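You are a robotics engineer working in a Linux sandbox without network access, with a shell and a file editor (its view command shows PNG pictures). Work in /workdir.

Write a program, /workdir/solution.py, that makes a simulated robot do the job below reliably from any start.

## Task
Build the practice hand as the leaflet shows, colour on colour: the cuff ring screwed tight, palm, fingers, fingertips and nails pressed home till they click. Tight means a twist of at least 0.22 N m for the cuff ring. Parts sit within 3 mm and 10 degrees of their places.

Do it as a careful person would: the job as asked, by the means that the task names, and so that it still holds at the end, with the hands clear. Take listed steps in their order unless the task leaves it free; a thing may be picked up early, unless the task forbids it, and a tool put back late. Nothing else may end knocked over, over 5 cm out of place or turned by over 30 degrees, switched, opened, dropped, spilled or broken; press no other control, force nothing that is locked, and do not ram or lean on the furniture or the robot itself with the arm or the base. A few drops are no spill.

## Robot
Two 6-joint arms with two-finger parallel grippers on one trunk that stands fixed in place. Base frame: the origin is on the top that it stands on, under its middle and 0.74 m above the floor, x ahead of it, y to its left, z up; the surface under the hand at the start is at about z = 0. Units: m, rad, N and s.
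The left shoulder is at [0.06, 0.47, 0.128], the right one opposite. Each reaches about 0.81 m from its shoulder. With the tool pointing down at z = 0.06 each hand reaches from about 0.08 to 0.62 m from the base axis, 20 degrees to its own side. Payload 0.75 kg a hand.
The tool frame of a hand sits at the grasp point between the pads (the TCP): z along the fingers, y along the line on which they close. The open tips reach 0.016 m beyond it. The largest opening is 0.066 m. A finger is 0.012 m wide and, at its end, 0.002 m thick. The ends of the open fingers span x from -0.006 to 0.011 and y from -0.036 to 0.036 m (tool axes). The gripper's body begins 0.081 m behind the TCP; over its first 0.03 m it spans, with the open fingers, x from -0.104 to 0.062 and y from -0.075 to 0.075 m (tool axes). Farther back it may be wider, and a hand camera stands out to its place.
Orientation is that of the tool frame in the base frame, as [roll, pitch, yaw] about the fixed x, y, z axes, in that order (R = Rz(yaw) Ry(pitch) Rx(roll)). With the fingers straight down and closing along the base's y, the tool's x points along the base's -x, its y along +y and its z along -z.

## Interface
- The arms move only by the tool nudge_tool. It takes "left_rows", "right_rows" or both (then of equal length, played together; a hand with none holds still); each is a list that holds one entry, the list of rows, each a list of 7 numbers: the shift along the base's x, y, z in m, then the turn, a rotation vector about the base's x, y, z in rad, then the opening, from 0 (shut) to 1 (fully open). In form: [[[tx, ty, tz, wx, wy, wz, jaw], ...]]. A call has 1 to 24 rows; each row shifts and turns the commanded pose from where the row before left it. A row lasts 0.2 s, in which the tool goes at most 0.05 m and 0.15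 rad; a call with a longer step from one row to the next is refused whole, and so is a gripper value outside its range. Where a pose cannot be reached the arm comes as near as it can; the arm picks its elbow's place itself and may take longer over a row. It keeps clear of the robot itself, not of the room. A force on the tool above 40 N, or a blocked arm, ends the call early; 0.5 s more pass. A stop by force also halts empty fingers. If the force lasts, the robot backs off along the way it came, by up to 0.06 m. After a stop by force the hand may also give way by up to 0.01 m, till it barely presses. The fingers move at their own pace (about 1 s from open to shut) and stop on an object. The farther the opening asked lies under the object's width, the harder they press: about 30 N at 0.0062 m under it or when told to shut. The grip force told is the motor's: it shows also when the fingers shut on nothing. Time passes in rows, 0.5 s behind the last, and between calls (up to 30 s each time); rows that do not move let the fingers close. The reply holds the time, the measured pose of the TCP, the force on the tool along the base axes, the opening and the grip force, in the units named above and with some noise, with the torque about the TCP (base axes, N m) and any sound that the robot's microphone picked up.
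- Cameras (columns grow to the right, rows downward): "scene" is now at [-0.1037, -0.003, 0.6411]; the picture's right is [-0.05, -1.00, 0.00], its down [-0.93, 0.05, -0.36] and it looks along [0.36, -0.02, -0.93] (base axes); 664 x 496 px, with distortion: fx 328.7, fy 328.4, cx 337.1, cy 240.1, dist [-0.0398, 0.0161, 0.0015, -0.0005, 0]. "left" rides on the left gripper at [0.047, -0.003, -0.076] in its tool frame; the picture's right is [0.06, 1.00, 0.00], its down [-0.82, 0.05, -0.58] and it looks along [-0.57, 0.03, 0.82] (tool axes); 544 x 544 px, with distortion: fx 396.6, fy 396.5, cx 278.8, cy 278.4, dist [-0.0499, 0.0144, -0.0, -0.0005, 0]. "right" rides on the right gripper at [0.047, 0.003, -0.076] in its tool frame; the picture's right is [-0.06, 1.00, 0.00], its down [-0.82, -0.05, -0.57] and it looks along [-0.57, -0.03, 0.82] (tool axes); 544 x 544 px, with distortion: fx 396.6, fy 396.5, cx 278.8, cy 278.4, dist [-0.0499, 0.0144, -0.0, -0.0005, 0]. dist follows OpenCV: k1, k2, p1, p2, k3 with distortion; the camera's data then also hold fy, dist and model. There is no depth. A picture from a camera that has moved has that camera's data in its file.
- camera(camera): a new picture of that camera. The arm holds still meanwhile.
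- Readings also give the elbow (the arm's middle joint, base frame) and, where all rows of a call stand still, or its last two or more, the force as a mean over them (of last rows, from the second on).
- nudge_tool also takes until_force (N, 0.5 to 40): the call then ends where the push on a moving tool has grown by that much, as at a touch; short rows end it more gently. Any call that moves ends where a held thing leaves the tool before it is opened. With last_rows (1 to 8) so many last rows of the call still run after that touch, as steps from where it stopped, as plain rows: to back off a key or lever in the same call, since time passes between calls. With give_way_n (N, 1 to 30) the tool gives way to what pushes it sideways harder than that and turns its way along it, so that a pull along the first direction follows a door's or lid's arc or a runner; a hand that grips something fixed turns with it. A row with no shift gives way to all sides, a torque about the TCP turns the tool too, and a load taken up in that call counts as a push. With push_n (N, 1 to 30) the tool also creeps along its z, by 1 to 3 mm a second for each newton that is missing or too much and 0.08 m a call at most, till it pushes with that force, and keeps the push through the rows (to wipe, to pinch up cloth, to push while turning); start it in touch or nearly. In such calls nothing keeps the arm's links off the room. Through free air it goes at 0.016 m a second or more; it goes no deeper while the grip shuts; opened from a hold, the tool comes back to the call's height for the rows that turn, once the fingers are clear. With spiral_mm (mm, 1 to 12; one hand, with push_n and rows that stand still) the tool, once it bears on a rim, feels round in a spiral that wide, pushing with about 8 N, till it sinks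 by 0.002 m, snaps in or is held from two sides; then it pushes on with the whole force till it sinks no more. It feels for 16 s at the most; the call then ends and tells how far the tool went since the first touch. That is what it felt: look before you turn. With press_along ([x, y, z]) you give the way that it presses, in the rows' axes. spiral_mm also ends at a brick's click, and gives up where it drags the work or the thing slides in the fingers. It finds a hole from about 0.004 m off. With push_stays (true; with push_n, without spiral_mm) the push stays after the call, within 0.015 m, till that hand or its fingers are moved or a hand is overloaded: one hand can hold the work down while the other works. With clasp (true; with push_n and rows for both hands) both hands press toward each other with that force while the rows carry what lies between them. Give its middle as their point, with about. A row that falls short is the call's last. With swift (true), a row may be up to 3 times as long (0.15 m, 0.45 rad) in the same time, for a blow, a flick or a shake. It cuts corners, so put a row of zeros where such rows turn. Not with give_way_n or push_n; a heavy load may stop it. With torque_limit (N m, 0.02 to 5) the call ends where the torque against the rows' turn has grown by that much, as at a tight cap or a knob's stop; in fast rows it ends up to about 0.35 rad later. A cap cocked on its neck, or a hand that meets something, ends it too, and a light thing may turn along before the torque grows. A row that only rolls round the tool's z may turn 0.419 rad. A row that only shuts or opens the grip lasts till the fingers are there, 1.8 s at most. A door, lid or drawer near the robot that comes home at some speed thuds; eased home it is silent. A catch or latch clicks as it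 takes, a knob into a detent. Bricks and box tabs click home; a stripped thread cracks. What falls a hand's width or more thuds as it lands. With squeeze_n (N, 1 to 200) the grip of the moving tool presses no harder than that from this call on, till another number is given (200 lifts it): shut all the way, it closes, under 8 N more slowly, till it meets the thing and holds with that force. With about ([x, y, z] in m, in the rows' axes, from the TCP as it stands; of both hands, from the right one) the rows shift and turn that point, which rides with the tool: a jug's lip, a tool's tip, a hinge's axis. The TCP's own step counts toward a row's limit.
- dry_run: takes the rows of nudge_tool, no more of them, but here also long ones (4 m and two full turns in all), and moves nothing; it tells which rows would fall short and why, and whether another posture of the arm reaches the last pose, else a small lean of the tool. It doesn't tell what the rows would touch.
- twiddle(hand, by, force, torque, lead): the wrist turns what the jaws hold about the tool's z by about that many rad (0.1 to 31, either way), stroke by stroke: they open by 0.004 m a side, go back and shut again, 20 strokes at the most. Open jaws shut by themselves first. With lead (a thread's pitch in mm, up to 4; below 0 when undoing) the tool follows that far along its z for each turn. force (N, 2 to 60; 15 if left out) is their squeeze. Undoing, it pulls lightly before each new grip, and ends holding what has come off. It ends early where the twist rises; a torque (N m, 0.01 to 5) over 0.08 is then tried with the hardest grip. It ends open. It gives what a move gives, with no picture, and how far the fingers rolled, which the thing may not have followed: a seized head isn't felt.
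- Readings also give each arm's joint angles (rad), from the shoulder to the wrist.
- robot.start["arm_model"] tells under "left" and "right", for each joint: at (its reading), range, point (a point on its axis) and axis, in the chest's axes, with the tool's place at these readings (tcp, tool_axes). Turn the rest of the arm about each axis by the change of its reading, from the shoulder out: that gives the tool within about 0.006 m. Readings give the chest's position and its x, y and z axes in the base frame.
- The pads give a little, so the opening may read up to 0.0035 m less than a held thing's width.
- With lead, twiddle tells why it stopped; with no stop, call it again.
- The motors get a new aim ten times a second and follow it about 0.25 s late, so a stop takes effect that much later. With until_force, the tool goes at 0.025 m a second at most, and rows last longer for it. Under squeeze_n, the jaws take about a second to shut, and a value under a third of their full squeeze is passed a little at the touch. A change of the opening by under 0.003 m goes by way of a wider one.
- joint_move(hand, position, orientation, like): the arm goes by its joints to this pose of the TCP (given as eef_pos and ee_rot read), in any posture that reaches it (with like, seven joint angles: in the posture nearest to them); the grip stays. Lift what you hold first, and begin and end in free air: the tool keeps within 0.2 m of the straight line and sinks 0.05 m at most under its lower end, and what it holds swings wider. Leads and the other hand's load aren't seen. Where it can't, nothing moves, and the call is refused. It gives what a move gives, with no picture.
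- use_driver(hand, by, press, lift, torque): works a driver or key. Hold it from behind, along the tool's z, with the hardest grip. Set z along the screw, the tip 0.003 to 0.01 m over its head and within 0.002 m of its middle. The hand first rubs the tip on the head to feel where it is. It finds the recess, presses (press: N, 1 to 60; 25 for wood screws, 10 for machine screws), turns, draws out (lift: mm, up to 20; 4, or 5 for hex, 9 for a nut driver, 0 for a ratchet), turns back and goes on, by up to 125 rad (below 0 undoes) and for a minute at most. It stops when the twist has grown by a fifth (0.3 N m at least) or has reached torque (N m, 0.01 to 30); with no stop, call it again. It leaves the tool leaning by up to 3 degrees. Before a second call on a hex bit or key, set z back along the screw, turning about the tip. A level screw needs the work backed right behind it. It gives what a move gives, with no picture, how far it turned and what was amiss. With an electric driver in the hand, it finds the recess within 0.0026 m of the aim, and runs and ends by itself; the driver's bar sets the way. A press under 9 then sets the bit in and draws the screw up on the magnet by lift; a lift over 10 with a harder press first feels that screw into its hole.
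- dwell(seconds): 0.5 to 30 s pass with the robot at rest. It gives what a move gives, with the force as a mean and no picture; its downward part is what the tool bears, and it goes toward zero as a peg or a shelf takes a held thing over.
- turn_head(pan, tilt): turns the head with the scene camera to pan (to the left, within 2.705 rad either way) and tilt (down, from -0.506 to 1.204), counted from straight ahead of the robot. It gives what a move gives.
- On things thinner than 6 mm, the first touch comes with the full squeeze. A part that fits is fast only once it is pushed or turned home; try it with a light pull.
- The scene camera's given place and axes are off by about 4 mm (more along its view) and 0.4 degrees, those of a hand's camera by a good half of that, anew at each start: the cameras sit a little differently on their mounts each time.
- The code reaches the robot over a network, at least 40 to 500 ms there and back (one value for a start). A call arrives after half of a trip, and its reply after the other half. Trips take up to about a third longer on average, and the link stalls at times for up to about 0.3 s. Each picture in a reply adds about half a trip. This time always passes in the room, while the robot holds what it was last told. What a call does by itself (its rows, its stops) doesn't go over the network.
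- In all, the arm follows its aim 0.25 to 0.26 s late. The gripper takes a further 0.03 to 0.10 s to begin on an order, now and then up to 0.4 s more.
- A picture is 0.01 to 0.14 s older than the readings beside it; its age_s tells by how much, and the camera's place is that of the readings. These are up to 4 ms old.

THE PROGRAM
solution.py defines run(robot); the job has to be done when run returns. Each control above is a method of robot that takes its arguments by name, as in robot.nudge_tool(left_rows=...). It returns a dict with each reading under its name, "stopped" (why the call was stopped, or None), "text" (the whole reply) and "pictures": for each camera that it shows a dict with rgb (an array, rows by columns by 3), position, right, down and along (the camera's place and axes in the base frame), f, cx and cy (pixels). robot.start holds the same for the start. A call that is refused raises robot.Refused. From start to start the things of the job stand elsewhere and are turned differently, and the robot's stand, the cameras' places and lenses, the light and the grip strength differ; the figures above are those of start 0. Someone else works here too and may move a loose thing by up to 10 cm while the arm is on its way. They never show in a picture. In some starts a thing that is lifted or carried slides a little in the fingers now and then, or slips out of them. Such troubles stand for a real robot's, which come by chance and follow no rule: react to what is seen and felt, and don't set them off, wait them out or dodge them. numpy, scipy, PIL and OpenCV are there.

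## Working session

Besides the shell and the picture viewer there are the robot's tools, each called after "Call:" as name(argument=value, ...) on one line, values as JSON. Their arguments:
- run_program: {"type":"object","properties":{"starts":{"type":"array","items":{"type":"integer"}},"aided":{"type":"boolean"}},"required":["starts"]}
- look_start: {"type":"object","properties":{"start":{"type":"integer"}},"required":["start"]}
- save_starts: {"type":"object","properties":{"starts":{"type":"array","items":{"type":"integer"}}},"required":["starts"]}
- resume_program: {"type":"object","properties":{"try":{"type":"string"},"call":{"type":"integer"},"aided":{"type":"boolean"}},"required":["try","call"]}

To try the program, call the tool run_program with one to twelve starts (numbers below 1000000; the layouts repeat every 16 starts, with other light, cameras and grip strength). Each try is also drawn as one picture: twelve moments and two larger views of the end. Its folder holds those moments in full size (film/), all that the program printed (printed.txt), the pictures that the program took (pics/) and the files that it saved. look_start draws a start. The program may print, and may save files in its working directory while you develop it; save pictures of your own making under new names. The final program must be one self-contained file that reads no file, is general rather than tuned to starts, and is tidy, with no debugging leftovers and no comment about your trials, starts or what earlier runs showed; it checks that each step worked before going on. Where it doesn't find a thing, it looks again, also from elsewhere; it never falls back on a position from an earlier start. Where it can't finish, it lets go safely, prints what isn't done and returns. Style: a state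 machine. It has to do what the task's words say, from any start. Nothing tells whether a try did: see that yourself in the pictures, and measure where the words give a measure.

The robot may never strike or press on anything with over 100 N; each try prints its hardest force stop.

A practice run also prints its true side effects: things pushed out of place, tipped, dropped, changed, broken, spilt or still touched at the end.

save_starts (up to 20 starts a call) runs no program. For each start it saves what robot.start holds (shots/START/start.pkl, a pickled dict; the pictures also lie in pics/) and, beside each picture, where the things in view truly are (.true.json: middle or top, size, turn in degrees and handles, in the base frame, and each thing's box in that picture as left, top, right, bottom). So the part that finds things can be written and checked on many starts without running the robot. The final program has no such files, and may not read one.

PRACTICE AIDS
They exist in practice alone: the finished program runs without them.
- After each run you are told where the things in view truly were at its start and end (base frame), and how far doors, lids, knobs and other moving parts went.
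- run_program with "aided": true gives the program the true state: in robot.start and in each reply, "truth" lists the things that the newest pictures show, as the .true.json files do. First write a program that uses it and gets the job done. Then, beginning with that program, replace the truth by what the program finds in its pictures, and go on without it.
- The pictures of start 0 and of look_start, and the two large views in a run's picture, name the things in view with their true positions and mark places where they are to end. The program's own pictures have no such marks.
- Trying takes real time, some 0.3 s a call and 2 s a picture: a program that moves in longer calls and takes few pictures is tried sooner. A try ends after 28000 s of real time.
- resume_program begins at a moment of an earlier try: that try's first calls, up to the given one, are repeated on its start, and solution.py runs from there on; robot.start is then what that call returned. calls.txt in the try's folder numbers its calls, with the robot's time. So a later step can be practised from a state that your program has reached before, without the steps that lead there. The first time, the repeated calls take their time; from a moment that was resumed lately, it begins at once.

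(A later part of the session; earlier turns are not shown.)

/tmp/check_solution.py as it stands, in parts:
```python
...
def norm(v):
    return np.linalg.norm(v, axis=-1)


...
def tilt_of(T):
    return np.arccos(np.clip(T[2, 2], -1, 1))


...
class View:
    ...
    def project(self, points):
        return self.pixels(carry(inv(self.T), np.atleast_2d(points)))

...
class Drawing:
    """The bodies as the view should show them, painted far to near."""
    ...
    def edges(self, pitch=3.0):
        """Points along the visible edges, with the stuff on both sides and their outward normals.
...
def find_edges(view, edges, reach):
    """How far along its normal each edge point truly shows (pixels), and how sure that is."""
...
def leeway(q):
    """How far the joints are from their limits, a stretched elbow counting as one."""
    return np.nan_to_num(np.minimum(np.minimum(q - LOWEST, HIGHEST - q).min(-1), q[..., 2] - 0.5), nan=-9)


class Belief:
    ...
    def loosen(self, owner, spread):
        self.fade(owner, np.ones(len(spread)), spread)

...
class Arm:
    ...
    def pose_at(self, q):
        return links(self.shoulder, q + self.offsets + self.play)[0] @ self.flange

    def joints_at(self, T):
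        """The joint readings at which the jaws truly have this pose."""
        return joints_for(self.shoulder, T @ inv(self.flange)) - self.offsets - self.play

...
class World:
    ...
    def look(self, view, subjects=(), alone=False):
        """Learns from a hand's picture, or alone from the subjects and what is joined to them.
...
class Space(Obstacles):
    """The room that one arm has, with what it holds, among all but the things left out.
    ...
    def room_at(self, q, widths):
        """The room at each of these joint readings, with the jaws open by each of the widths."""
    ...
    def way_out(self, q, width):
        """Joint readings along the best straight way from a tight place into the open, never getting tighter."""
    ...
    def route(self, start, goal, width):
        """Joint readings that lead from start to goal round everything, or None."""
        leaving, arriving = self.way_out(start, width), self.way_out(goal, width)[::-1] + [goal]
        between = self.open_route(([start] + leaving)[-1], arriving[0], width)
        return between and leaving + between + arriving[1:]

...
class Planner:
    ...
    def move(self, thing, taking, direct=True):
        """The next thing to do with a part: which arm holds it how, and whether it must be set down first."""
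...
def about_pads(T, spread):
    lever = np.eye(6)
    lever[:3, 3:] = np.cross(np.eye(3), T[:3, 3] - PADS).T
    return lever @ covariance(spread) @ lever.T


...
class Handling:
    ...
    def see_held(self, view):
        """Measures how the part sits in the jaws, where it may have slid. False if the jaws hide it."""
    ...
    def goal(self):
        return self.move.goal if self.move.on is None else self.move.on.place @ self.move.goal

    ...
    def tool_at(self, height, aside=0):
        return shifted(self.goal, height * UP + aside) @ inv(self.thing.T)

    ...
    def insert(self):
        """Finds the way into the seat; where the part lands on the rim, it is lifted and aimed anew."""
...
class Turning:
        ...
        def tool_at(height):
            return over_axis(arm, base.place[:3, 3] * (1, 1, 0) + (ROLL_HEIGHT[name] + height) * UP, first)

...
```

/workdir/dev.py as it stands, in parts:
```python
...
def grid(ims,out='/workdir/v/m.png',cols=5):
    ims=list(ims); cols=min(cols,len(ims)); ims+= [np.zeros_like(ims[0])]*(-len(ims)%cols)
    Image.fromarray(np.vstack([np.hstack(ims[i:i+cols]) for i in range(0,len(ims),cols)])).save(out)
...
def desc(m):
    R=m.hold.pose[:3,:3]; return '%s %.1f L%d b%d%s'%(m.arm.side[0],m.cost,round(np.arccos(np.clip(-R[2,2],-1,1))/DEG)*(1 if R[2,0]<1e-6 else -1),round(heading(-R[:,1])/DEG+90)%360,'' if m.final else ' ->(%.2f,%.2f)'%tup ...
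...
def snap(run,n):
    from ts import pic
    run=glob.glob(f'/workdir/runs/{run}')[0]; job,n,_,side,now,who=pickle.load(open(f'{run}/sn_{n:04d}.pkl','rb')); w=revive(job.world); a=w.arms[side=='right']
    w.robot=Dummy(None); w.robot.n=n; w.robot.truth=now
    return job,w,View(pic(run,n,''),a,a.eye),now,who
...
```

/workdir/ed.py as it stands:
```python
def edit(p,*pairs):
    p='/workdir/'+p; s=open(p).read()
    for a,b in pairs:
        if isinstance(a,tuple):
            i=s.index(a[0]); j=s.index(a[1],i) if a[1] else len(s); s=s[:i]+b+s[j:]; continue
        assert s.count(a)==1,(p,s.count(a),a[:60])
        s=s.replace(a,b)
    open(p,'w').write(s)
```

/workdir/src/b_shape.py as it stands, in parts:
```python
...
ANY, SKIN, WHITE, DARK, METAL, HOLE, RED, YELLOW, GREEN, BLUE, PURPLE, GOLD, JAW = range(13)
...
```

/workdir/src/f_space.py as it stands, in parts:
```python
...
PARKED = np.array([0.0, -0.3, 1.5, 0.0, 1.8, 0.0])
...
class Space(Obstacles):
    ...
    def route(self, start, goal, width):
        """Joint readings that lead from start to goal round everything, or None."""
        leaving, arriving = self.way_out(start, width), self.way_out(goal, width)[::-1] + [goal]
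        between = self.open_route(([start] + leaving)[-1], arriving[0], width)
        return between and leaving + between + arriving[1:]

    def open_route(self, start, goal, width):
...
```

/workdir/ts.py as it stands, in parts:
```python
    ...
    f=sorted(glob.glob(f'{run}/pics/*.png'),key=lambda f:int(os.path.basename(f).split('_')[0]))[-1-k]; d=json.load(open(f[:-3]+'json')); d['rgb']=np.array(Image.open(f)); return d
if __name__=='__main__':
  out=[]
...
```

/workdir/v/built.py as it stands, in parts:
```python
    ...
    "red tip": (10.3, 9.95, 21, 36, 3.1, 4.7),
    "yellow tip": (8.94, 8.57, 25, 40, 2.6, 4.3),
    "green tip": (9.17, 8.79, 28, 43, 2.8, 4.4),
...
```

```bash
cd /workdir && cat > t_way.py <<'E'
import sys; sys.path.insert(0,'/workdir')
import dev; from dev import *
for n in (652,686,718,776):
    job,w,view,now,who=snap('050_start1060',n); h=job.handling; a=h.arm
    print(n,who,desc(h.move),'q',a.q/DEG, 'goal',h.goal[:3,3],tilt_of(h.goal)/DEG)
    sp=Space(w,a,load=h.thing,at_once=True)
    heights=h.entry+HOVER+np.arange(.01,.07,.01)
    q=a.joints_at(np.array([h.tool_at(x) for x in heights])); room=sp.room_at(np.nan_to_num(q),[a.width])
    print(' q',q[0]/DEG,'room',room*1e3,'lee',leeway(q),'start room',sp.room_at(a.q[None],[a.width])*1e3,'refusals',len(a.refusals))
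    merit=np.where(leeway(q)>0,np.minimum(room,.009)-.02*heights,-1); g=q[merit.argmax()]
    print(' out',len(sp.way_out(a.q,a.width)),len(sp.way_out(g,a.width)),'to park',sp.route(a.q,PARKED,a.width) is not None,'park to goal',sp.route(PARKED,g,a.width) is not None,'direct',sp.route(a.q,g,a.width) is not None)
    print(' tool',a.T[:3,3],a.T[:3,2],a.T[:3,0],' ->',a.pose_at(g)[:3,3],a.pose_at(g)[:3,2],a.pose_at(g)[:3,0])
E
python3 t_way.py
```

```text
652 lift l 10.0 L60 b350 ->(0.35,0.00) q [-84.94  20.13 103.52   6.23  81.09  13.68] goal [0.35 0.   0.  ] 0.0
 q [ -53.45   24.52  114.02 -136.48   19.8   149.46] room [19.89 29.89 30.   30.   30.   30.  ] lee [0.2  0.18 0.16 0.14 0.12 0.1 ] start room [16.02] refusals 0
 out 0 0 to park True park to goal True direct False
 tool [0.11 0.16 0.05] [ 0.04  0.46 -0.89] [0.15 0.87 0.46]  -> [0.35 0.01 0.05] [ 0.3  -0.81 -0.51] [-0.17  0.47 -0.86]
686 lift l 14.2 L60 b10 ->(0.35,0.00) q [-85.33  21.23 102.18   6.71  82.27  13.07] goal [0.35 0.   0.  ] 0.0
 q [ -53.36   24.6   113.96 -136.18   20.18  149.29] room [20.07 30.   30.   30.   30.   30.  ] lee [0.2  0.18 0.16 0.14 0.13 0.11] start room [13.06] refusals 0
 out 0 0 to park True park to goal True direct False
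 tool [0.11 0.15 0.05] [ 0.05  0.48 -0.88] [0.14 0.87 0.48]  -> [0.35 0.01 0.05] [ 0.29 -0.81 -0.5 ] [-0.17  0.47 -0.86]
718 lift l 17.6 L60 b10 ->(0.35,0.00) q [-85.41  21.87 101.17   6.73  83.04  12.99] goal [0.35 0.   0.  ] 0.0
 q [ -53.29   24.54  114.05 -135.92   20.25  149.03] room [19.94 29.94 30.   30.   30.   30.  ] lee [0.2  0.18 0.16 0.15 0.13 0.11] start room [12.11] refusals 0
 out 0 0 to park True park to goal True direct False
 tool [0.11 0.15 0.05] [ 0.05  0.48 -0.87] [0.14 0.86 0.49]  -> [0.35 0.01 0.05] [ 0.29 -0.81 -0.5 ] [-0.17  0.47 -0.87]
776 lift r 9.3 L60 b350 ->(0.12,-0.24) q [ 55.84  41.29  66.56  20.16  49.62 143.86] goal [ 0.12 -0.24  0.  ] 0.0
 q [101.06  21.89 119.35 -30.13  92.37 154.7 ] room [20.   30.   28.17 25.34 22.44 19.47] lee [0.35 0.37 0.38 0.4  0.42 0.43] start room [23.06] refusals 0
 out 0 0 to park True park to goal True direct False
 tool [0.35 0.07 0.04] [ 0.02  0.46 -0.89] [0.14 0.88 0.46]  -> [ 0.12 -0.24  0.05] [ 0.67 -0.56 -0.5 ] [-0.38  0.32 -0.87]
```

```bash
cd /workdir && python3 lg.py 050_start1060 447 495 -v | cut -c1-200; grep -n "def shows" -B2 -A28 src/*.py; grep -n "def find_edges" -A50 src/c_see.py
```

```text
#447 CHOOSE the purple tip
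#447 APPROACH the blue tip l 7.9 L-60 b190
  look 451 l ok |blue tip m0.74 n192 d[-0.3,0.4,-0.6,0.5,-0.8,0]
  look 451 l ok |blue tip m0.76 n186 d[-0.1,0,-0.2,0.1,-0.1,0]
#451 GRASP the blue tip
  look 453 l ok |blue tip m0.69 n207 d[-0.4,-0.1,-0.3,0,0.2,-0.1]
    settle 457 [0,0.2,-0.7]
    grip 458 w15.3 f33
  look 461 l ok |blue tip m0.71 n213 d[0,1.1,-0.2,0,-0.5,-2.1]
    lift True in hand [0.2,-1.1,-0.7,0.9,0.5,1.8] w15.3
#461 CARRY the blue tip l 7.9 L-60 b190
  SLID 463 blue tip [-2.7,0.9,1.3,0.7,-4.7,-2]
  look 463 l ok |blue tip m0.62 n231 d[0.1,-0.1,-0.3,0.2,0.4,0.2]
  look 463 l FAIL |blue tip m0.64 n231 d[0,0,0,0,0,0] |blue finger m0.44 n97 d[0,0,0,0,0,0]
  look 463 l FAIL |blue tip m0.62 n234 d[0,0,0,0,0,0] |purple tip m0.00 n0 d[0,0,0,0,0,0]
  look 463 l FAIL |blue tip m0.63 n232 d[0,0,0,0,0,0] |green finger m0.40 n106 d[0,0,0,0,0,0]
  look 463 l FAIL |blue tip m0.63 n231 d[0,0,0,0,0,0] |purple finger m0.00 n0 d[0,0,0,0,0,0]
  look 463 l ok |blue tip m0.63 n233 d[0,0,-0.1,0.1,0.2,-0.1] |yellow finger m0.55 n84 d[0.5,0.1,0.3,-0.1,0,-0.8]
#463 PUT the blue tip
  look 465 l FAIL |blue tip m0.40 n236 d[0,0,0,0,0,0]
the blue tip: the blue tip is not where it was
#465 RECOVER the blue tip
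    grip 466 w15.3 f33
    draw_out 467 off [-0.2,1,19.5,-0.3,0.1,0] F [1,-1,0] w15.3
#467 CARRY the blue tip l 7.9 L-60 b190 ->(0.12,0.08)
  look 470 l ok |blue tip m0.70 n230 d[0.3,-0.1,-0.4,0.4,0.1,-0.4]
#470 PUT the blue tip
    lower 473 off [3.3,0.4,-1,0.1,0.1,-0.1] F [0,0,3] w15.3
#473 LET_GO the blue tip
  look 478 l FAIL |blue tip m0.31 n206 d[0,0,0,0,0,0]
  look 478 l FAIL |blue tip m0.33 n204 d[0,0,0,0,0,0]
the blue tip: the blue tip is not where it was
#478 RECOVER the blue tip
#481 SURVEY the blue tip
  look 485 l FAIL |blue tip m0.38 n155 d[0,0,0,0,0,0]
  RESPIN 485 blue tip [  1.09  -0.63   0.05  -0.76 -25.27   1.47]
  look 485 l FAIL |blue tip m0.28 n171 d[0,0,0,0,0,0]
  look 487 l FAIL |blue tip m0.32 n243 d[0,0,0,0,0,0]
  RESPIN 487 blue tip [  1.51   0.77  -1.21 -48.24  -4.14  18.72]
  look 487 l FAIL |blue tip m0.37 n186 d[0,0,0,0,0,0]
  look 490 l FAIL |blue tip m0.22 n140 d[0,0,0,0,0,0]
  RESPIN 490 blue tip [  1.22   1.16   0.05  47.29 -31.02  -9.84]
  look 490 l FAIL |blue tip m0.31 n134 d[0,0,0,0,0,0]
  recognise 493 [0.11 0.09 0.02] 0.022 ('blue tip',1.18,92) 1.2s
  look 493 l ok |blue tip m0.91 n129 d[0,0.1,0.1,1.6,-0.3,0.1]
    run missing [] bad [('base',[-4.2,0,-6.2],0,0),('wrist',[-5.2,0.1,-6.2],0,0),('palm',[-5.4,-1.4,-4.9],0,0)]
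#495 CHOOSE the blue tip
#495 APPROACH the green tip l 1.1 L24 b0
src/e_world.py-71-        return 0.42 if isinstance(self.on, Arm) else dict(board=0.33, wrist=0.38, base=0.6).get(self.kind, GOOD_MATCH)
src/e_world.py-72-
src/e_world.py:73:    def shows(self, view, bodies):
src/e_world.py-74-        """Whether the last fit has found it. The gloss on a nail blurs its edges, so there its colour counts too."""
src/e_world.py-75-        hue = 0.4 * coverage(view, bodies, self, PAINT[self.colour]) if self.kind == "nail" else 0
src/e_world.py-76-        return self.seen >= 8 and self.match + hue >= self.least_match
src/e_world.py-77-
src/e_world.py-78-
src/e_world.py-79-class Head:
src/e_world.py-80-    """The scene camera. T is its true pose, as far as the things found with the hands' cameras tell."""
src/e_world.py-81-
src/e_world.py-82-    def __init__(self, robot):
src/e_world.py-83-        self.robot, self.T = robot, camera_pose(robot.start["pictures"]["scene"])
src/e_world.py-84-
src/e_world.py-85-    @property
src/e_world.py-86-    def place(self):
src/e_world.py-87-        return self.T
src/e_world.py-88-
src/e_world.py-89-    def picture(self):
src/e_world.py-90-        return View(self.robot.camera(camera="scene")["pictures"]["scene"], self, np.eye(4))
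src/e_world.py-91-
src/e_world.py-92-
src/e_world.py-93-class World:
src/e_world.py-94-    """The things found so far. The arms also keep clear of strangers (posts where something stands that is not
src/e_world.py-95-    known yet) and of ghosts (the places on the hand of parts that have gone missing from there)."""
src/e_world.py-96-
src/e_world.py-97-    def __init__(self, robot):
src/e_world.py-98-        self.robot, self.belief, self.ears, self.things, self.strangers = robot, Belief(), Ears(), {}, []
src/e_world.py-99-        self.arms, self.head = [Arm(robot, side, self.belief, self.ears) for side in ("left", "right")], Head(robot)
src/e_world.py-100-        self.table, self.base_home, self.ghosts = None, None, {}
src/e_world.py-101-
193:def find_edges(view, edges, reach):
194-    """How far along its normal each edge point truly shows (pixels), and how sure that is."""
195-    steps = np.arange(-reach - 3, reach + 3.1, 0.5, dtype=np.float32)
196-    line = edges["uv"][:, None] + steps[None, :, None] * edges["normal"][:, None]
197-    side = edges["normal"][:, None, ::-1] * (1, -1)
198-    colours = sum(cv2.remap(view.rgb, (line + k * side).astype(np.float32), None, cv2.INTER_LINEAR,
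199-                            borderMode=cv2.BORDER_REPLICATE) for k in (-1, 0, 1)) / 3
200-    n = len(steps)
201-    light = (np.maximum(colours, 0) / 200) ** GAMMA
202-    slope = norm(light[:, 7:n - 3] - light[:, 3:n - 7])
203-    contrast = norm(colours[:, 7:n - 3] - colours[:, 3:n - 7])[:, 1:-1]
204-    seen = traits(colours)
205-    inner = likeness(seen, LOOKS[edges["inside"]].T[..., None])
206-    outer = likeness(seen, LOOKS[edges["outside"]].T[..., None])
207-    unknown = ((edges["outside"] == ANY) & np.isin(edges["inside"], (SKIN, DARK, GOLD)))[:, None]
208-    outer = np.where(unknown, 1 - 0.7 * inner, outer)
209-    mid, before, after = slope[:, 1:-1], slope[:, :-2], slope[:, 2:]
210-    fits = (0.08 + 0.92 * np.maximum(inner[:, 2:n - 10], inner[:, :n - 12])) \
211-        * (0.08 + 0.92 * np.maximum(outer[:, 10:n - 2], outer[:, 12:]))
212-    crisp = contrast / (norm(colours[:, 12:] - colours[:, :n - 12]) + 1)
213-    fits *= np.where((edges["inside"] == DARK)[:, None], ramp(crisp - CRISP, 0.15), 1)
214-    score = (mid >= before) * (mid > after) * contrast ** 2 / (contrast ** 2 + 18 ** 2) * fits
215-    best = np.argmax(score * np.exp(-0.7 * (steps[6:-6] / reach) ** 2), axis=1)
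216-    row = np.arange(len(best))
217-    mid, before, after = mid[row, best], before[row, best], after[row, best]
218-    offset = steps[6:-6][best] + 0.25 * np.clip((after - before) / (2 * mid - before - after + 1e-6), -1, 1)
219-    return offset, score[row, best]
220-
221-
222-def pixel_gradient(view, edges):
223-    """Pixels along each edge's normal for a metre that its point moves in the camera's frame."""
224-    X = edges["point"]
225-    xy = X[:, :2] / X[:, 2:]
226-    n = edges["normal"] * view.f / X[:, 2:] * (1 + 2 * view.dist[0] * (xy ** 2).sum(1, keepdims=True))
227-    return np.c_[n, -(n * xy).sum(1)]
228-
229-
230-def sway_of(loose, points, moved):
231-    """How frames at the points shift and turn as the loose things do; moved says which thing carries which."""
232-    J = np.zeros((len(points), 6, 6 * len(loose)))
233-    for k, thing in enumerate(loose):
234-        place, part = thing.place, J[..., 6 * k:6 * k + 6]
235-        axes = place[:3, :3] @ thing.T[:3, :3].T
236-        part[:, :3, :3] = part[:, 3:, 3:] = axes
237-        part[:, :3, 3:] = np.cross(axes.T, points[:, None] - place[:3, 3]).transpose(0, 2, 1)
238-        part *= moved[k][:, None, None]
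239-    return J
240-
241-
242-def fit(view, bodies, loose, prior, reaches, starts=None):
243-    """Moves the loose things till the bodies' edges lie on the picture's. The first of them carries
```

```bash
cd /workdir && sed -n 1,192p src/c_see.py; sed -n 242,330p src/c_see.py
```

```text
# ---------------------------------------------------------------- pictures

# For each stuff: hue (degrees in the log-colour plane), its tolerance, least and most
# colourfulness, least and most brightness against the table.
LOOKS = np.array([
    (0, 999, -9, 9, -9, 9),          # any
    (-38, 19, 0.16, 1.15, 0.1, 9),   # skin
    (0, 999, -9, 0.2, 0.33, 9),      # white
    (0, 999, -9, 0.28, -9, 0.6),     # dark
    (0, 999, -9, 0.22, -9, 9),       # metal
    (0, 999, -9, 9, -9, 0.55),       # hole
    (3, 22, 0.36, 9, -9, 9),         # red
    (-78, 18, 0.46, 9, 0.1, 9),      # yellow
    (-150, 38, 0.2, 9, -9, 9),       # green
    (122, 38, 0.24, 9, -9, 9),       # blue
    (54, 28, 0.26, 9, -9, 9),        # purple
    (-76, 18, 0.3, 9, -9, 9),        # gold
    (0, 999, -9, 0.28, -9, 0.4),     # jaw
], np.float32)
GAMMA = 2.0
CRISP = 0.45            # an edge with less of its contrast within two pixels may be a shadow's
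SHAPE_ERROR = np.array([0.00012] * 3 + [0.3 * DEG] * 3 + [1, 1])


def ramp(x, width):
    return np.clip(0.5 + x / width, 0, 1)


def camera_pose(picture):
    axes = np.column_stack([picture[k] for k in ("right", "down", "along")])
    return pose(picture["position"], Rotation.from_matrix(axes).as_matrix())


class View:
    """One picture, white-balanced. Its camera has the pose eye on a carrier."""

    def __init__(self, picture, carrier, eye):
        self.carrier, self.eye = carrier, eye
        self.f = np.array([picture["f"], picture.get("fy", picture["f"])])
        self.centre = np.array([picture["cx"], picture["cy"]])
        self.dist = np.array(picture.get("dist", np.zeros(5)), float)
        rgb = np.asarray(picture["rgb"], np.float32)[..., :3]
        self.size = np.array(rgb.shape[1::-1])
        sample = rgb[::4, ::4].reshape(-1, 3) + 1
        most = sample.max(1)
        light = np.percentile(most, 92)
        pale = sample[(most < 1.22 * sample.min(1)) & (most < 252) & (most > 0.45 * light)]
        if len(pale) > 200:
            self.white = np.median(pale[pale.sum(1) >= 0.8 * np.percentile(pale.sum(1), 92)], axis=0)
        else:
            self.white = np.full(3, light)
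        self.rgb = cv2.GaussianBlur(rgb * (200 / self.white).astype(np.float32), (0, 0), 0.6)
        self.masks = {}

    @property
    def T(self):
        return self.carrier.T @ self.eye

    def pixels(self, points):
        """Where points in the camera's frame show."""
        x, y = (points[:, :2] / np.maximum(points[:, 2:], 0.01)).T
        k1, k2, p1, p2 = self.dist[:4]
        r = np.minimum(x * x + y * y, 2.0)
        k = 1 + k1 * r + k2 * r * r
        return self.centre + self.f * np.c_[x * k + 2 * p1 * x * y + p2 * (r + 2 * x * x),
                                            y * k + 2 * p2 * x * y + p1 * (r + 2 * y * y)]

    def project(self, points):
        return self.pixels(carry(inv(self.T), np.atleast_2d(points)))

    def rays(self, pixels):
        K = np.array([[self.f[0], 0, self.centre[0]], [0, self.f[1], self.centre[1]], [0, 0, 1]])
        xy = cv2.undistortPoints(np.array(pixels, float).reshape(-1, 1, 2), K, self.dist)[:, 0]
        rays = np.c_[xy, np.ones(len(xy))] @ self.T[:3, :3].T
        return rays / norm(rays)[:, None]

    def on_plane(self, pixels, z):
        rays = self.rays(pixels)
        return self.T[:3, 3] + rays * ((z - self.T[2, 3]) / np.minimum(rays[:, 2:], -0.02))

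    def mask(self, stuff):
        if stuff not in self.masks:
            if "traits" not in self.masks:
                self.masks["traits"] = traits(self.rgb)
            self.masks[stuff] = likeness(self.masks["traits"], LOOKS[stuff])
        return self.masks[stuff]


def traits(rgb):
    logs = np.log(np.maximum(rgb, 0) + 8)
    a, b = logs[..., 0] - logs[..., 1], logs[..., 2] - logs[..., 1]
    return np.degrees(np.arctan2(b, a)), np.hypot(a, b), rgb.mean(-1) / 200


def likeness(seen, look):
    hue, strength, light = seen
    off = np.abs((hue - look[0] + 180) % 360 - 180)
    return (ramp(look[1] - off, 10) * ramp(strength - look[2], 0.12) * ramp(look[3] - strength, 0.15)
            * ramp(light - look[4], 0.12) * ramp(look[5] - light, 0.2))


class Body:
    """A shape at a pose: in the base frame, or in the frame of what it is on (a body or a hand)."""

    def __init__(self, shape, T, on=None):
        self.shape, self.T, self.on = shape, T, on
        self.mute = False
        self.match = self.seen = 0.0

    @property
    def place(self):
        return self.T if self.on is None else self.on.place @ self.T

    @property
    def middle(self):
        return carry(self.place, self.shape.middle)

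    def chain(self):
        return [self] + ([] if self.on is None else self.on.chain())

    def shift(self, step):
        self.T = nudged(self.T, step)


class Drawing:
    """The bodies as the view should show them, painted far to near."""

    def __init__(self, view, bodies):
        clouds, rows, count = [], [], 0
        for b, body in enumerate(bodies):
            s, T = body.shape, inv(view.T) @ body.place
            eye = inv(T)[:3, 3]
            cloud = carry(T, s.points)
            facing = ((eye - s.points[s.start]) * s.normal).sum(1) >= 0
            shown = facing & (np.minimum.reduceat(cloud[:, 2], s.start) > 0.012)
            far = np.abs(s.height - eye[2]) - s.ahead - (s.stuff == JAW)
            rows.append(np.c_[far, s.start + count, s.end + count, s.stuff, s.surface_of + 1000 * b,
                              s.trust * (not body.mute), np.full(len(far), b)][shown])
            clouds.append(cloud)
            count += len(cloud)
        self.cloud = np.concatenate(clouds)
        self.uv = np.clip(view.pixels(self.cloud), -1500, 2000).astype(np.float32)
        rows = np.concatenate(rows)
        rows = np.r_[[[9, 0, 0, ANY, -1, 0, -1]], rows[np.argsort(-rows[:, 0], kind="stable")]]
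        self.stuff, self.surface, self.body = rows[:, [3, 4, 6]].T.astype(int)
        self.trust = rows[:, 5]
        self.ranks = np.zeros(view.size[::-1], np.uint16)
        self.hulls = []
        fixed = np.round(self.uv * 16).astype(np.int32)
        for rank, (start, end) in enumerate(rows[1:, 1:3].astype(int).tolist(), 1):
            hull = cv2.convexHull(self.uv[start:end], returnPoints=False)[:, 0] + start
            cv2.fillConvexPoly(self.ranks, fixed[hull], rank, 8, 4)
            if self.trust[rank] > 0 and len(hull) > 2:
                self.hulls.append((rank, hull))

    def rank_at(self, uv):
        u, v = np.round(uv).astype(int).T
        return self.ranks[np.clip(v, 0, self.ranks.shape[0] - 1), np.clip(u, 0, self.ranks.shape[1] - 1)]

    def edges(self, pitch=3.0):
        """Points along the visible edges, with the stuff on both sides and their outward normals.
        On round outlines these turn smoothly, or the corners drawn would seem to tell of a spin."""
        if not self.hulls:
            return None
        a = np.concatenate([h for _, h in self.hulls])
        sizes = np.array([len(h) for _, h in self.hulls])
        following = np.arange(1, len(a) + 1)
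        following[np.cumsum(sizes) - 1] -= sizes
        b, rank = a[following], np.repeat([r for r, _ in self.hulls], sizes)
        along = (self.uv[b] - self.uv[a]).astype(float)
        length = norm(along) + 1e-9
        way = along / length[:, None]
        bend = way[following] - way
        bend *= ((norm(bend) < 0.35) & (np.abs(np.log(length[following] / length)) < 0.7))[:, None]
        reach = np.cumsum(length)
        at = np.arange(pitch / 2, reach[-1], pitch)
        k = np.searchsorted(reach, at)
        t = (1 - (reach[k] - at) / length[k])[:, None]
        a, b, rank = a[k], b[k], rank[k]
        uv = self.uv[a] + t * along[k]
        normal = (way[k] + (t * bend[k] - (1 - t) * bend[np.argsort(following)[k]]) / 2)[:, ::-1] * (1, -1)
        inner, outer = self.rank_at(uv - 1.2 * normal), self.rank_at(uv + 1.6 * normal)
        keep = ((self.surface[inner] == self.surface[rank]) & (outer < rank)
                & (self.surface[outer] != self.surface[rank])
                & (self.stuff[self.rank_at(uv + 5 * normal)] != JAW)
                & (uv > 6).all(1) & (uv < np.array(self.ranks.shape[::-1]) - 7).all(1))
        a, b, t, rank, outer = a[keep], b[keep], t[keep], rank[keep], outer[keep]
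        return dict(uv=uv[keep], normal=normal[keep], point=self.cloud[a] * (1 - t) + self.cloud[b] * t,
                    inside=self.stuff[rank], outside=self.stuff[outer], trust=self.trust[rank],
                    body=self.body[rank])


def fit(view, bodies, loose, prior, reaches, starts=None):
    """Moves the loose things till the bodies' edges lie on the picture's. The first of them carries
    the camera; prior is their joint covariance. Gives the whole step and the new covariance.
    Each body may show a little stouter or more askew than drawn: that says nothing of its pose."""
    starts = starts or [thing.T for thing in loose]
    shown, size = [k for k, body in enumerate(bodies) if not body.mute], 6 * len(loose)
    moves = np.array([[thing in bodies[k].chain() for k in shown] for thing in loose], float)
    moves[0] -= 1
    H = H0 = np.eye(size + 8 * len(shown))
    H0[:size, :size] = np.linalg.inv(prior)
    for body in bodies:
        body.match = body.seen = 0.0
    for reach in reaches:
        edges = Drawing(view, bodies).edges()
        if edges is None or len(edges["uv"]) < 8:
            break
        offset, score = find_edges(view, edges, reach)
        g, owner = pixel_gradient(view, edges) @ view.T[:3, :3].T, np.searchsorted(shown, edges["body"])
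        middles, skin = np.array([bodies[k].middle for k in shown]), edges["inside"] == SKIN
        stout = (edges["outside"] != edges["inside"]) * np.hypot(0.25, np.where(skin, 0.15, 0.04) * MM * norm(g))
        J = np.zeros((len(g), len(shown), 8))
        J[np.arange(len(g)), owner] = np.c_[g, np.cross(carry(view.T, edges["point"]) - middles[owner], g),
                                            stout * skin, stout * ~skin]
        J = J.reshape(len(g), -1)
        M = np.c_[np.pad(sway_of(loose, middles, moves), ((0, 0), (0, 2), (0, 0))).reshape(-1, size),
                  np.diag(np.tile(SHAPE_ERROR, len(shown)))]
        pull = H0[:, :size] @ np.concatenate([gap(T0, thing.T) for T0, thing in zip(starts, loose)])
        left = offset
        for width in np.array([0.8, 0.5, 0.3, 0.3]) * reach:
            w = score * edges["trust"] / (1 + (left / width) ** 2) ** 2
            H = H0 + M.T @ (J.T @ (J * w[:, None])) @ M
            step = np.linalg.solve(H, pull + M.T @ (J.T @ (w * offset)))
            left = offset - J @ (M @ step)
        for k, thing in enumerate(loose):
            thing.T = nudged(thing.T, step[6 * k:6 * k + 6])
        good = np.minimum(score / 0.4, 1) * np.exp(-0.5 * (left / 0.8) ** 2)
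        plain = edges["trust"] * np.where(edges["inside"] == edges["outside"], 0.25, 1)
        for k in shown:
            rows = edges["body"] == k
            bodies[k].seen = plain[rows].sum()
            bodies[k].match = (good * plain)[rows].sum() / (bodies[k].seen + 1e-6)
    return np.concatenate([gap(thing.T, T0) for T0, thing in zip(starts, loose)]), np.linalg.inv(H)[:size, :size]


def coverage(view, bodies, body, stuff):
    """The share of the body's drawn stuff that has this colour in the picture."""
    drawing = Drawing(view, bodies)
    drawn = ((drawing.body == bodies.index(body)) & (drawing.stuff == stuff))[drawing.ranks]
    return view.mask(stuff)[drawn].sum() / (drawn.sum() + 20)


def slide(view, bodies, moving, reach):
    """The shift in the picture, up to reach pixels, that best lays the moving bodies' colours on it."""
    drawing = Drawing(view, bodies)
    stuff = drawing.stuff[drawing.ranks]
    shown = np.array([not b.mute and b in moving for b in bodies] + [False])[drawing.body][drawing.ranks]
    if shown.sum() < 20:
        return np.zeros(2), 0.0
    x, y, w, h = cv2.boundingRect(cv2.dilate(shown.astype(np.uint8), np.ones((13, 13), np.uint8)))
    stuff, shown = stuff[y:y + h, x:x + w], shown[y:y + h, x:x + w]
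    total, full = 0.0, 1e-6
    for kind in np.unique(stuff[shown]):
        if kind in (ANY, METAL, HOLE) or kind == WHITE and SKIN in stuff[shown]:
            continue
        inside = ((stuff == kind) & shown).astype(np.uint8)
        around = cv2.dilate(inside, np.ones((11, 11), np.uint8)) * (stuff != kind) * (stuff != JAW)
        core = cv2.erode(inside, np.ones((15, 15), np.uint8))
        weight = 3.0 if RED <= kind <= PURPLE else 1.0 if kind != DARK else 0.5
        pattern = weight * (inside - 0.8 * core - 0.6 * around).astype(np.float32)
        seen = cv2.copyMakeBorder(view.mask(kind), reach, reach, reach, reach, cv2.BORDER_REPLICATE)
        total = total + cv2.matchTemplate(seen[y:y + h + 2 * reach, x:x + w + 2 * reach], pattern, cv2.TM_CCORR)
        full += pattern[pattern > 0].sum()
    if np.isscalar(total):
        return np.zeros(2), 0.0
    steps = np.arange(-reach, reach + 1) / reach
    score = total / full - 0.12 * (steps[:, None] ** 2 + steps ** 2)
    v, u = np.unravel_index(np.argmax(score), score.shape)
    return np.array([u - reach, v - reach], float), total[v, u] / full
```

```bash
cd /workdir && cat > t_dark.py <<'E'
import sys; sys.path.insert(0,'/workdir')
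import dev; from dev import *
ims=[]
def probe(run,n,name):
    job,w,view,now,who=snap(run,n); t=w[name]; keepfit=dev.fit; last={}
    def f(view,bodies,loose,*a,**k):
        r=keepfit(view,bodies,loose,*a,**k); last['T']=[(x,x.T) for x in loose]; last['b']=[(b,b.mute) for b in bodies]; return r
    dev.fit=f
    if isinstance(t.on,Arm): w.belief.loosen(t,about_pads(t.T,CREPT))
    ok=w.look(view,[t],alone=True); dev.fit=keepfit
    for x,T in last['T']: x.T=T
    bodies=[b for b,m in last['b']]
    for b in bodies: b.mute=b is not t
    e=Drawing(view,bodies).edges(); off,sc=find_edges(view,e,2)
    c=view.project(t.middle)[0]; r=90; s=3.2
    M=np.array([[-s,0,r*s+s*c[0]],[0,-s,r*s+s*c[1]]]); im=cv2.warpAffine(np.clip(view.rgb,0,255).astype(np.uint8),M,(int(2*r*s),)*2,flags=cv2.INTER_CUBIC)
    for uv,nn,o,q,tr in zip(e['uv'],e['normal'],off,sc,e['trust']):
        p=M@np.r_[uv,1]; col=(255,0,0) if q<.2 else (0,255,0) if abs(o)<.8 else (0,128,255) if o>0 else (255,255,0)
        cv2.circle(im,tuple(int(x) for x in np.round(p*4)),6,col,-1,cv2.LINE_AA,2)
    cv2.putText(im,'%d %s %.2f'%(n,ok,t.match),(3,14),0,.5,(255,255,0)); ims.append(im); print(n,ok,t.match,t.seen)
if __name__=='__main__':
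    for n,name in ((442,'purple tip'),(465,'blue tip'),(539,'yellow tip')): probe('050_start1060',n,name)
    grid(ims,cols=3)
E
python3 t_dark.py
```

```text
442 False 0.40971694871808506 240.25
465 False 0.4030211012224618 236.5
539 False 0.37456800245006233 246.75
```

View /workdir/v/m.png

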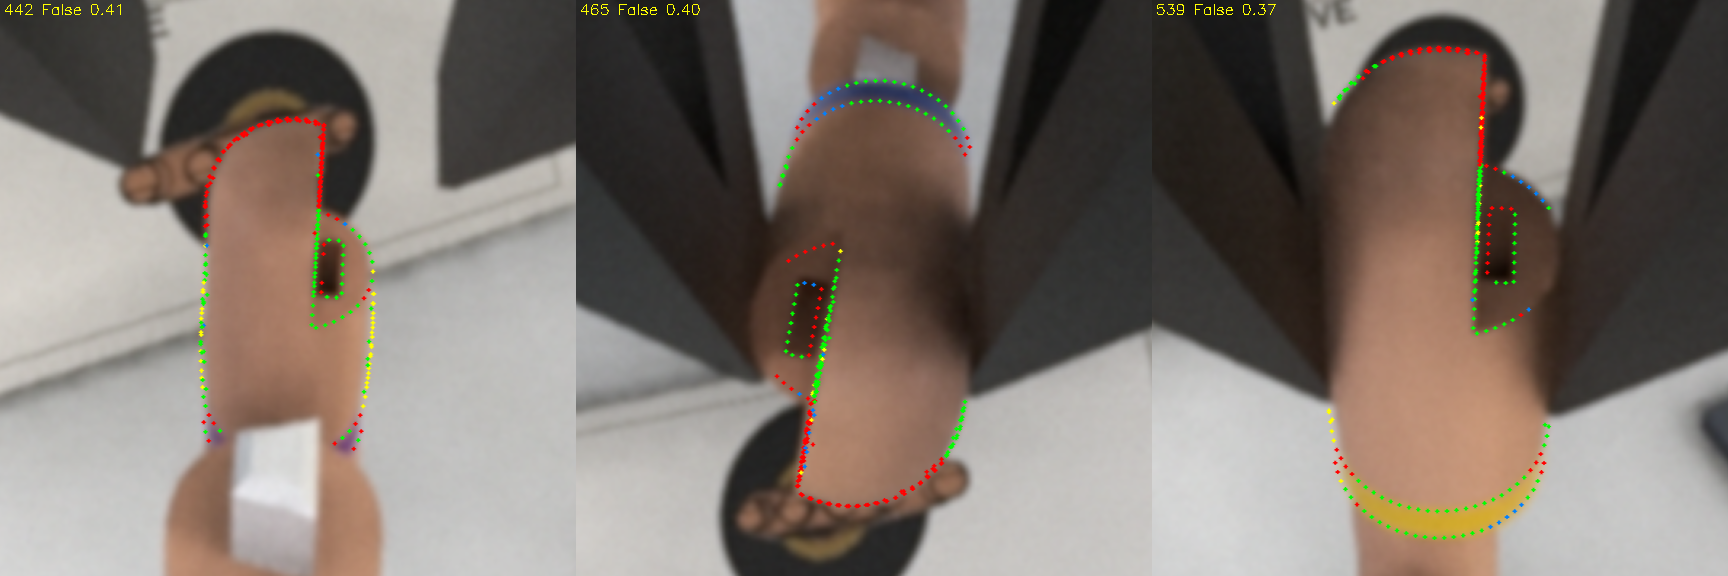

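```bash
cd /workdir && grep -n -i "leaflet" src/*.py | cut -c1-220; grep -n "WHITE" src/*.py | cut -c1-200; sed -n 1,72p src/e_world.py
```

```text
src/b_shape.py:232:def leaflet_shape():
src/b_shape.py:234:    wide, high, _ = DIM["leaflet"]
src/e_world.py:19:    if kind == "leaflet":
src/e_world.py:20:        return leaflet_shape()
src/e_world.py:195:                thing.kind == "leaflet" or in_other_hand or blur(view, loose, left, thing) > 7)
src/h_find.py:3:# The leaflet's dark prints: middle and half sizes (mm, from the middle of its lower edge), and darkness.
src/h_find.py:9:def find_leaflet(view):
src/h_find.py:10:    """The leaflet's pose, and how well its prints match there."""
src/h_find.py:11:    wide, high, lean = DIM["leaflet"]
src/j_survey.py:56:        """Finds the boards, the leaflet and the base. Both arms then agree with the scene camera on the base."""
src/j_survey.py:75:        T, score = find_leaflet(scene)
src/j_survey.py:77:            self.world.put("leaflet", T, spread)
src/j_survey.py:156:        blobs = find_blobs(view, [thing for thing in world.things.values() if thing.name in PARTS + ["leaflet"]])
src/b_shape.py:4:ANY, SKIN, WHITE, DARK, METAL, HOLE, RED, YELLOW, GREEN, BLUE, PURPLE, GOLD, JAW = range(13)
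src/b_shape.py:58:                    key(x, y, z + high, wide - 2.4 * bevel, narrow - 1.6 * bevel, deep - 2 * bevel)], WHITE)
src/b_shape.py:221:            s.prism([box(k * pitch, row + aside, z, block_wide, block_deep) for z in (high, top)], WHITE)
src/b_shape.py:236:    s.prism([box(0, 4, z, wide, 8) for z in (0, high)], WHITE, trust=0)
src/c_see.py:304:        if kind in (ANY, METAL, HOLE) or kind == WHITE and SKIN in stuff[shown]:
src/j_survey.py:111:        owner = np.where(np.isin(drawing.stuff, (WHITE, ANY)), -1, drawing.body)[drawing.ranks]
# ---------------------------------------------------------------- what is where

# Spreads of a pose: three of its place, three of its turn.
STANDING = np.array([0.006, 0.006, 0.0002, 0.15 * DEG, 0.15 * DEG, 4 * DEG])
LYING = np.array([0.006, 0.006, 0.0012, 5 * DEG, 5 * DEG, 5 * DEG])
SEATED = np.array([0.0002, 0.0002, 0.0002, 0.3 * DEG, 0.3 * DEG, 1.5 * DEG])
UNCLICKED = np.array([0.0004, 0.0004, 0.0015, 2 * DEG, 2 * DEG, 2 * DEG])
CAMERA_ERROR = np.array([0.0001] * 3 + [0.05 * DEG] * 3)
GOOD_MATCH = 0.5
CLEAR_JAWS = 0.82
STEPS = [["wrist"], ["ring"], ["palm"]] + [[f"{colour} {kind}" for colour in COLOURS] for kind in ("finger", "tip", "nail")]
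PARTS = [name for step in STEPS for name in step]
CLICKING = PARTS[2:]


@lru_cache(None)
def shape_of(name, covered=()):
    colour, _, kind = name.rpartition(" ")
    if kind == "leaflet":
        return leaflet_shape()
    if kind == "board":
        return board_shape(colour == "nail")
    if colour:
        return dict(finger=finger_shape, tip=tip_shape, nail=nail_shape)[kind](colour, covered)
    return dict(base=base_shape, wrist=wrist_shape, ring=ring_shape, palm=palm_shape)[kind](covered)


def seat_of(name):
    """The part that this one goes on, and its pose there."""
    colour, _, kind = name.rpartition(" ")
    if kind == "wrist":
        return "base", pose([0, 0, DIM["base"][3] * MM])
    if kind == "ring":
        return "base", pose([0, 0, 0.019])
    if kind == "palm":
        return "wrist", pose(np.array([-0.65, 0, DIM["wrist"][8] + 0.25]) * MM)
    if kind == "finger":
        x, z, _ = DIM[colour + " stub"]
        return "palm", pose(np.array([x, 0, z + 0.2]) * MM)
    if kind == "tip":
        x, z = DIM[colour + " finger"][2:]
        return colour + " finger", pose(np.array([x, 0, z]) * MM)
    _, _, z, _, _, y = DIM[colour + " tip"]
    return colour + " tip", pose(np.array([0, -y, z]) * MM)


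def with_bearers(name):
    """The part and those under it, as far as they click."""
    return [name] + with_bearers(seat_of(name)[0]) if name in CLICKING else []


def slot_of(k):
    """The pose of a nail in one of the board's slots."""
    pitch, row, top = DIM["nail board"]
    return pose(np.array([(k - 2) * pitch, row, top]) * MM)


class Thing(Body):
    def __init__(self, name, T=None, on=None):
        super().__init__(shape_of(name), T, on)
        self.name = name
        self.colour, _, self.kind = name.rpartition(" ")

    @staticmethod
    def sway():
        return np.eye(6)

    @property
    def least_match(self):
        """The jaws shade what they hold, and a board has few clear edges."""
        return 0.42 if isinstance(self.on, Arm) else dict(board=0.33, wrist=0.38, base=0.6).get(self.kind, GOOD_MATCH)
```

```bash
cd /workdir && sed -n 230,240p src/b_shape.py && python3 - <<'E'
from ed import edit
edit('src/b_shape.py',("for z in (0, high)], WHITE, trust=0)","for z in (0, high)], ANY, trust=0)"))
edit('src/f_space.py',("""        between = self.open_route(([start] + leaving)[-1], arriving[0], width)
        return between and leaving + between + arriving[1:]
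""","""        first, last = ([start] + leaving)[-1], arriving[0]
        for stops in ([first, last], [first, PARKED, last]):
            legs = [self.open_route(a, b, width) for a, b in zip(stops, stops[1:])]
            if all(legs):
                return sum(legs, leaving) + arriving[1:]
        return None
"""))
E
python3 t_dark.py; python3 t_way.py | grep direct; grep -n "def follow" -A48 src/d_arm.py
```

```text
def leaflet_shape():
    """It is painted behind everything else."""
    wide, high, _ = DIM["leaflet"]
    s = Shape()
    s.prism([box(0, 4, z, wide, 8) for z in (0, high)], WHITE, trust=0)
    s.done().ahead[:] = -2
    return s


442 True 0.6991371655213428 244.25
465 True 0.6838503656352332 242.5
539 True 0.6897423791020583 247.0
 out 0 0 to park True park to goal True direct True
 out 0 0 to park True park to goal True direct True
 out 0 0 to park True park to goal True direct True
 out 0 0 to park True park to goal True direct True
249:    def follow(self, path, free=True, **options):
250-        """Takes the joints through these readings, with the command ahead of their friction and sag.
251-        What error is left after moves through free air, as from a load, is learnt as a bias."""
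252-        sag, slack = lag_of(self.q)
253-        aims, lead = [], np.clip((self.aim - self.q - sag - self.bias) / slack, -1, 1)
254-        for last, q in zip([self.q] + list(path), path):
255-            way, (sag, slack) = np.clip((q - last) / (0.12 * DEG), -1, 1), lag_of(q)
256-            lead = lead + np.abs(way) * (np.sign(way) - lead)
257-            aims.append(q + sag + self.bias + lead * slack)
258-        self.command(aims, **options)
259-        if free and np.abs(self.q - q).max() < 1.5 * DEG:
260-            self.bias = self.bias + 0.25 * (q - self.q) * (np.abs(way) == 1)
261-
262-    def line(self, T, pitch=0.02):
263-        """Joint readings along the straight way to T."""
264-        step = gap(T, self.T)
265-        count = int(np.ceil(max(norm(step[:3]) / pitch, norm(step[3:]) / (5 * pitch), 1)))
266-        return [self.joints_at(nudged(self.T, step * k / count)) for k in range(1, count + 1)]
267-
268-    def go(self, T, pitch=0.02, **options):
269-        path = self.line(T, pitch)
270-        if leeway(np.array(path)).min() < -0.1:
271-            raise Unreachable(f"the {self.side} arm is at the end of a joint")
272-        self.follow(path, **options)
273-
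274-    def settle(self, T, point, tolerance, tries):
275-        """Repeats a move till this point of the tool is at its place. False if it stays far off."""
276-        def error():
277-            return norm((carry(T, point) - carry(self.T, point)) * (1, 1, 0.4))
278-
279-        for _ in range(tries):
280-            if error() > tolerance:
281-                self.go(T)
282-        return error() < 0.0025
283-
284-    def give(self, point, force):
285-        """How far each soft joint gives under a force at the point."""
286-        return jacobian(self.shoulder, self.q, point)[:3].T @ force / STIFFNESS
287-
288-    def sinking(self, force):
289-        """How far the tool must be sent below what it rests on, to bear down with so many newtons at least."""
290-        J = jacobian(self.shoulder, self.q, self.T[:3, 3])[2]
291-        return min(0.0015 + force * J / STIFFNESS @ J, 0.009)
292-
293-    def push(self, point, force, back=(0, 0)):
294-        """Adds this force at the point, and the one that brings the point back sideways by so much."""
295-        J = jacobian(self.shoulder, self.q, point)[:2]
296-        self.command([self.aim + self.give(point, force + np.r_[np.linalg.solve(J / STIFFNESS @ J.T, back), 0])])
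297-
```

```bash
cd /workdir && cat > t_board.py <<'E'
import sys; sys.path.insert(0,'/workdir')
import dev; from dev import *
import re
out=[]
for d in sorted(sum([glob.glob('/workdir/runs/'+r) for r in sys.argv[1:]],[])):
    log=open(d+'/log.txt').read(); row=[]
    for m in re.finditer(r'#\d+ GRASP the (\w+ nail) ?\n((?:[^#].*\n)*)',log):
        L=re.findall(r'look (\d+) ',m.group(2))
        if 'lift' not in m.group(2): continue
        n=int(L[-1]); job,w,view,now,who=snap(d.split('/')[-1],n); h=job.handling
        if who!='lift' or h.move.hold.width>2*THIN or 'nail board' not in w.things: continue
        b=w['nail board']
        if norm(b.middle-h.thing.middle)>0.14: continue
        h.see_held(view); ok=w.look(view,[b],alone=True); row.append('%d:%s%.2f/%d'%(n,'' if ok else '!!',b.match,b.seen))
    print(d.split('/')[-1],*row,flush=True)
E
(python3 t_board.py '050*' > /tmp/b1.txt 2>&1 &); python3 t_board.py '049*' ; sleep 3; cat /tmp/b1.txt
```

```text
049_start1041 662:0.85/98 694:0.72/191 727:0.70/217 757:0.88/96 789:0.62/227
049_start1042 1148:0.63/251 1192:0.68/248 1229:0.34/105 1277:0.89/104 1332:0.62/294 1361:0.62/256
049_start1044 574:0.72/218 603:0.62/229 641:0.55/96 671:0.86/126 700:0.71/242
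049_start1045 587:0.86/101 614:0.77/192 647:0.75/221 692:0.90/93 721:0.61/228
049_start1048 585:0.90/130 627:0.57/189 654:0.66/237 682:0.84/95 740:0.68/235
049_start1049 570:0.88/106 599:0.72/179 631:0.72/217 665:0.89/93 693:0.65/238
049_start1050 623:0.83/121 654:0.71/181 683:0.67/224 716:0.86/97 745:0.65/236
049_start1051 682:0.67/227 713:0.89/101 742:0.76/91 772:0.82/98 804:0.67/236
049_start1052 677:0.71/202 706:0.53/235 732:0.84/98 760:0.87/116 791:0.71/230
049_start1053 621:0.79/131 654:0.69/180 682:0.69/238 710:0.85/98 741:0.62/239
050_start1042 725:0.70/215 756:0.92/101 788:0.86/104 815:0.92/98 842:0.73/232
050_start1056 578:0.91/91 679:0.73/175 707:0.72/217 738:0.90/104 767:0.61/243
050_start1059 616:0.66/219 649:0.61/230 684:0.84/92 754:!!0.13/99
050_start1060
050_start1061 605:0.80/100 636:0.70/186 666:0.66/235 698:0.80/99 727:0.63/236
050_start1062 605:0.90/127 636:0.76/177 677:0.76/227 706:0.89/93 733:0.72/229
050_start1063 658:0.90/120 692:0.73/195 723:0.73/230 752:0.83/94 781:0.64/232
050_start1067 619:0.52/231 647:0.91/98 676:0.75/91 707:0.59/95 735:0.66/239
050_start1070 693:0.86/99 725:0.83/102 756:0.58/227 888:0.66/209 935:0.86/99 966:0.62/237
050_start1074 642:0.56/225 694:0.91/96 723:0.91/94 755:0.92/96 785:0.63/221
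```

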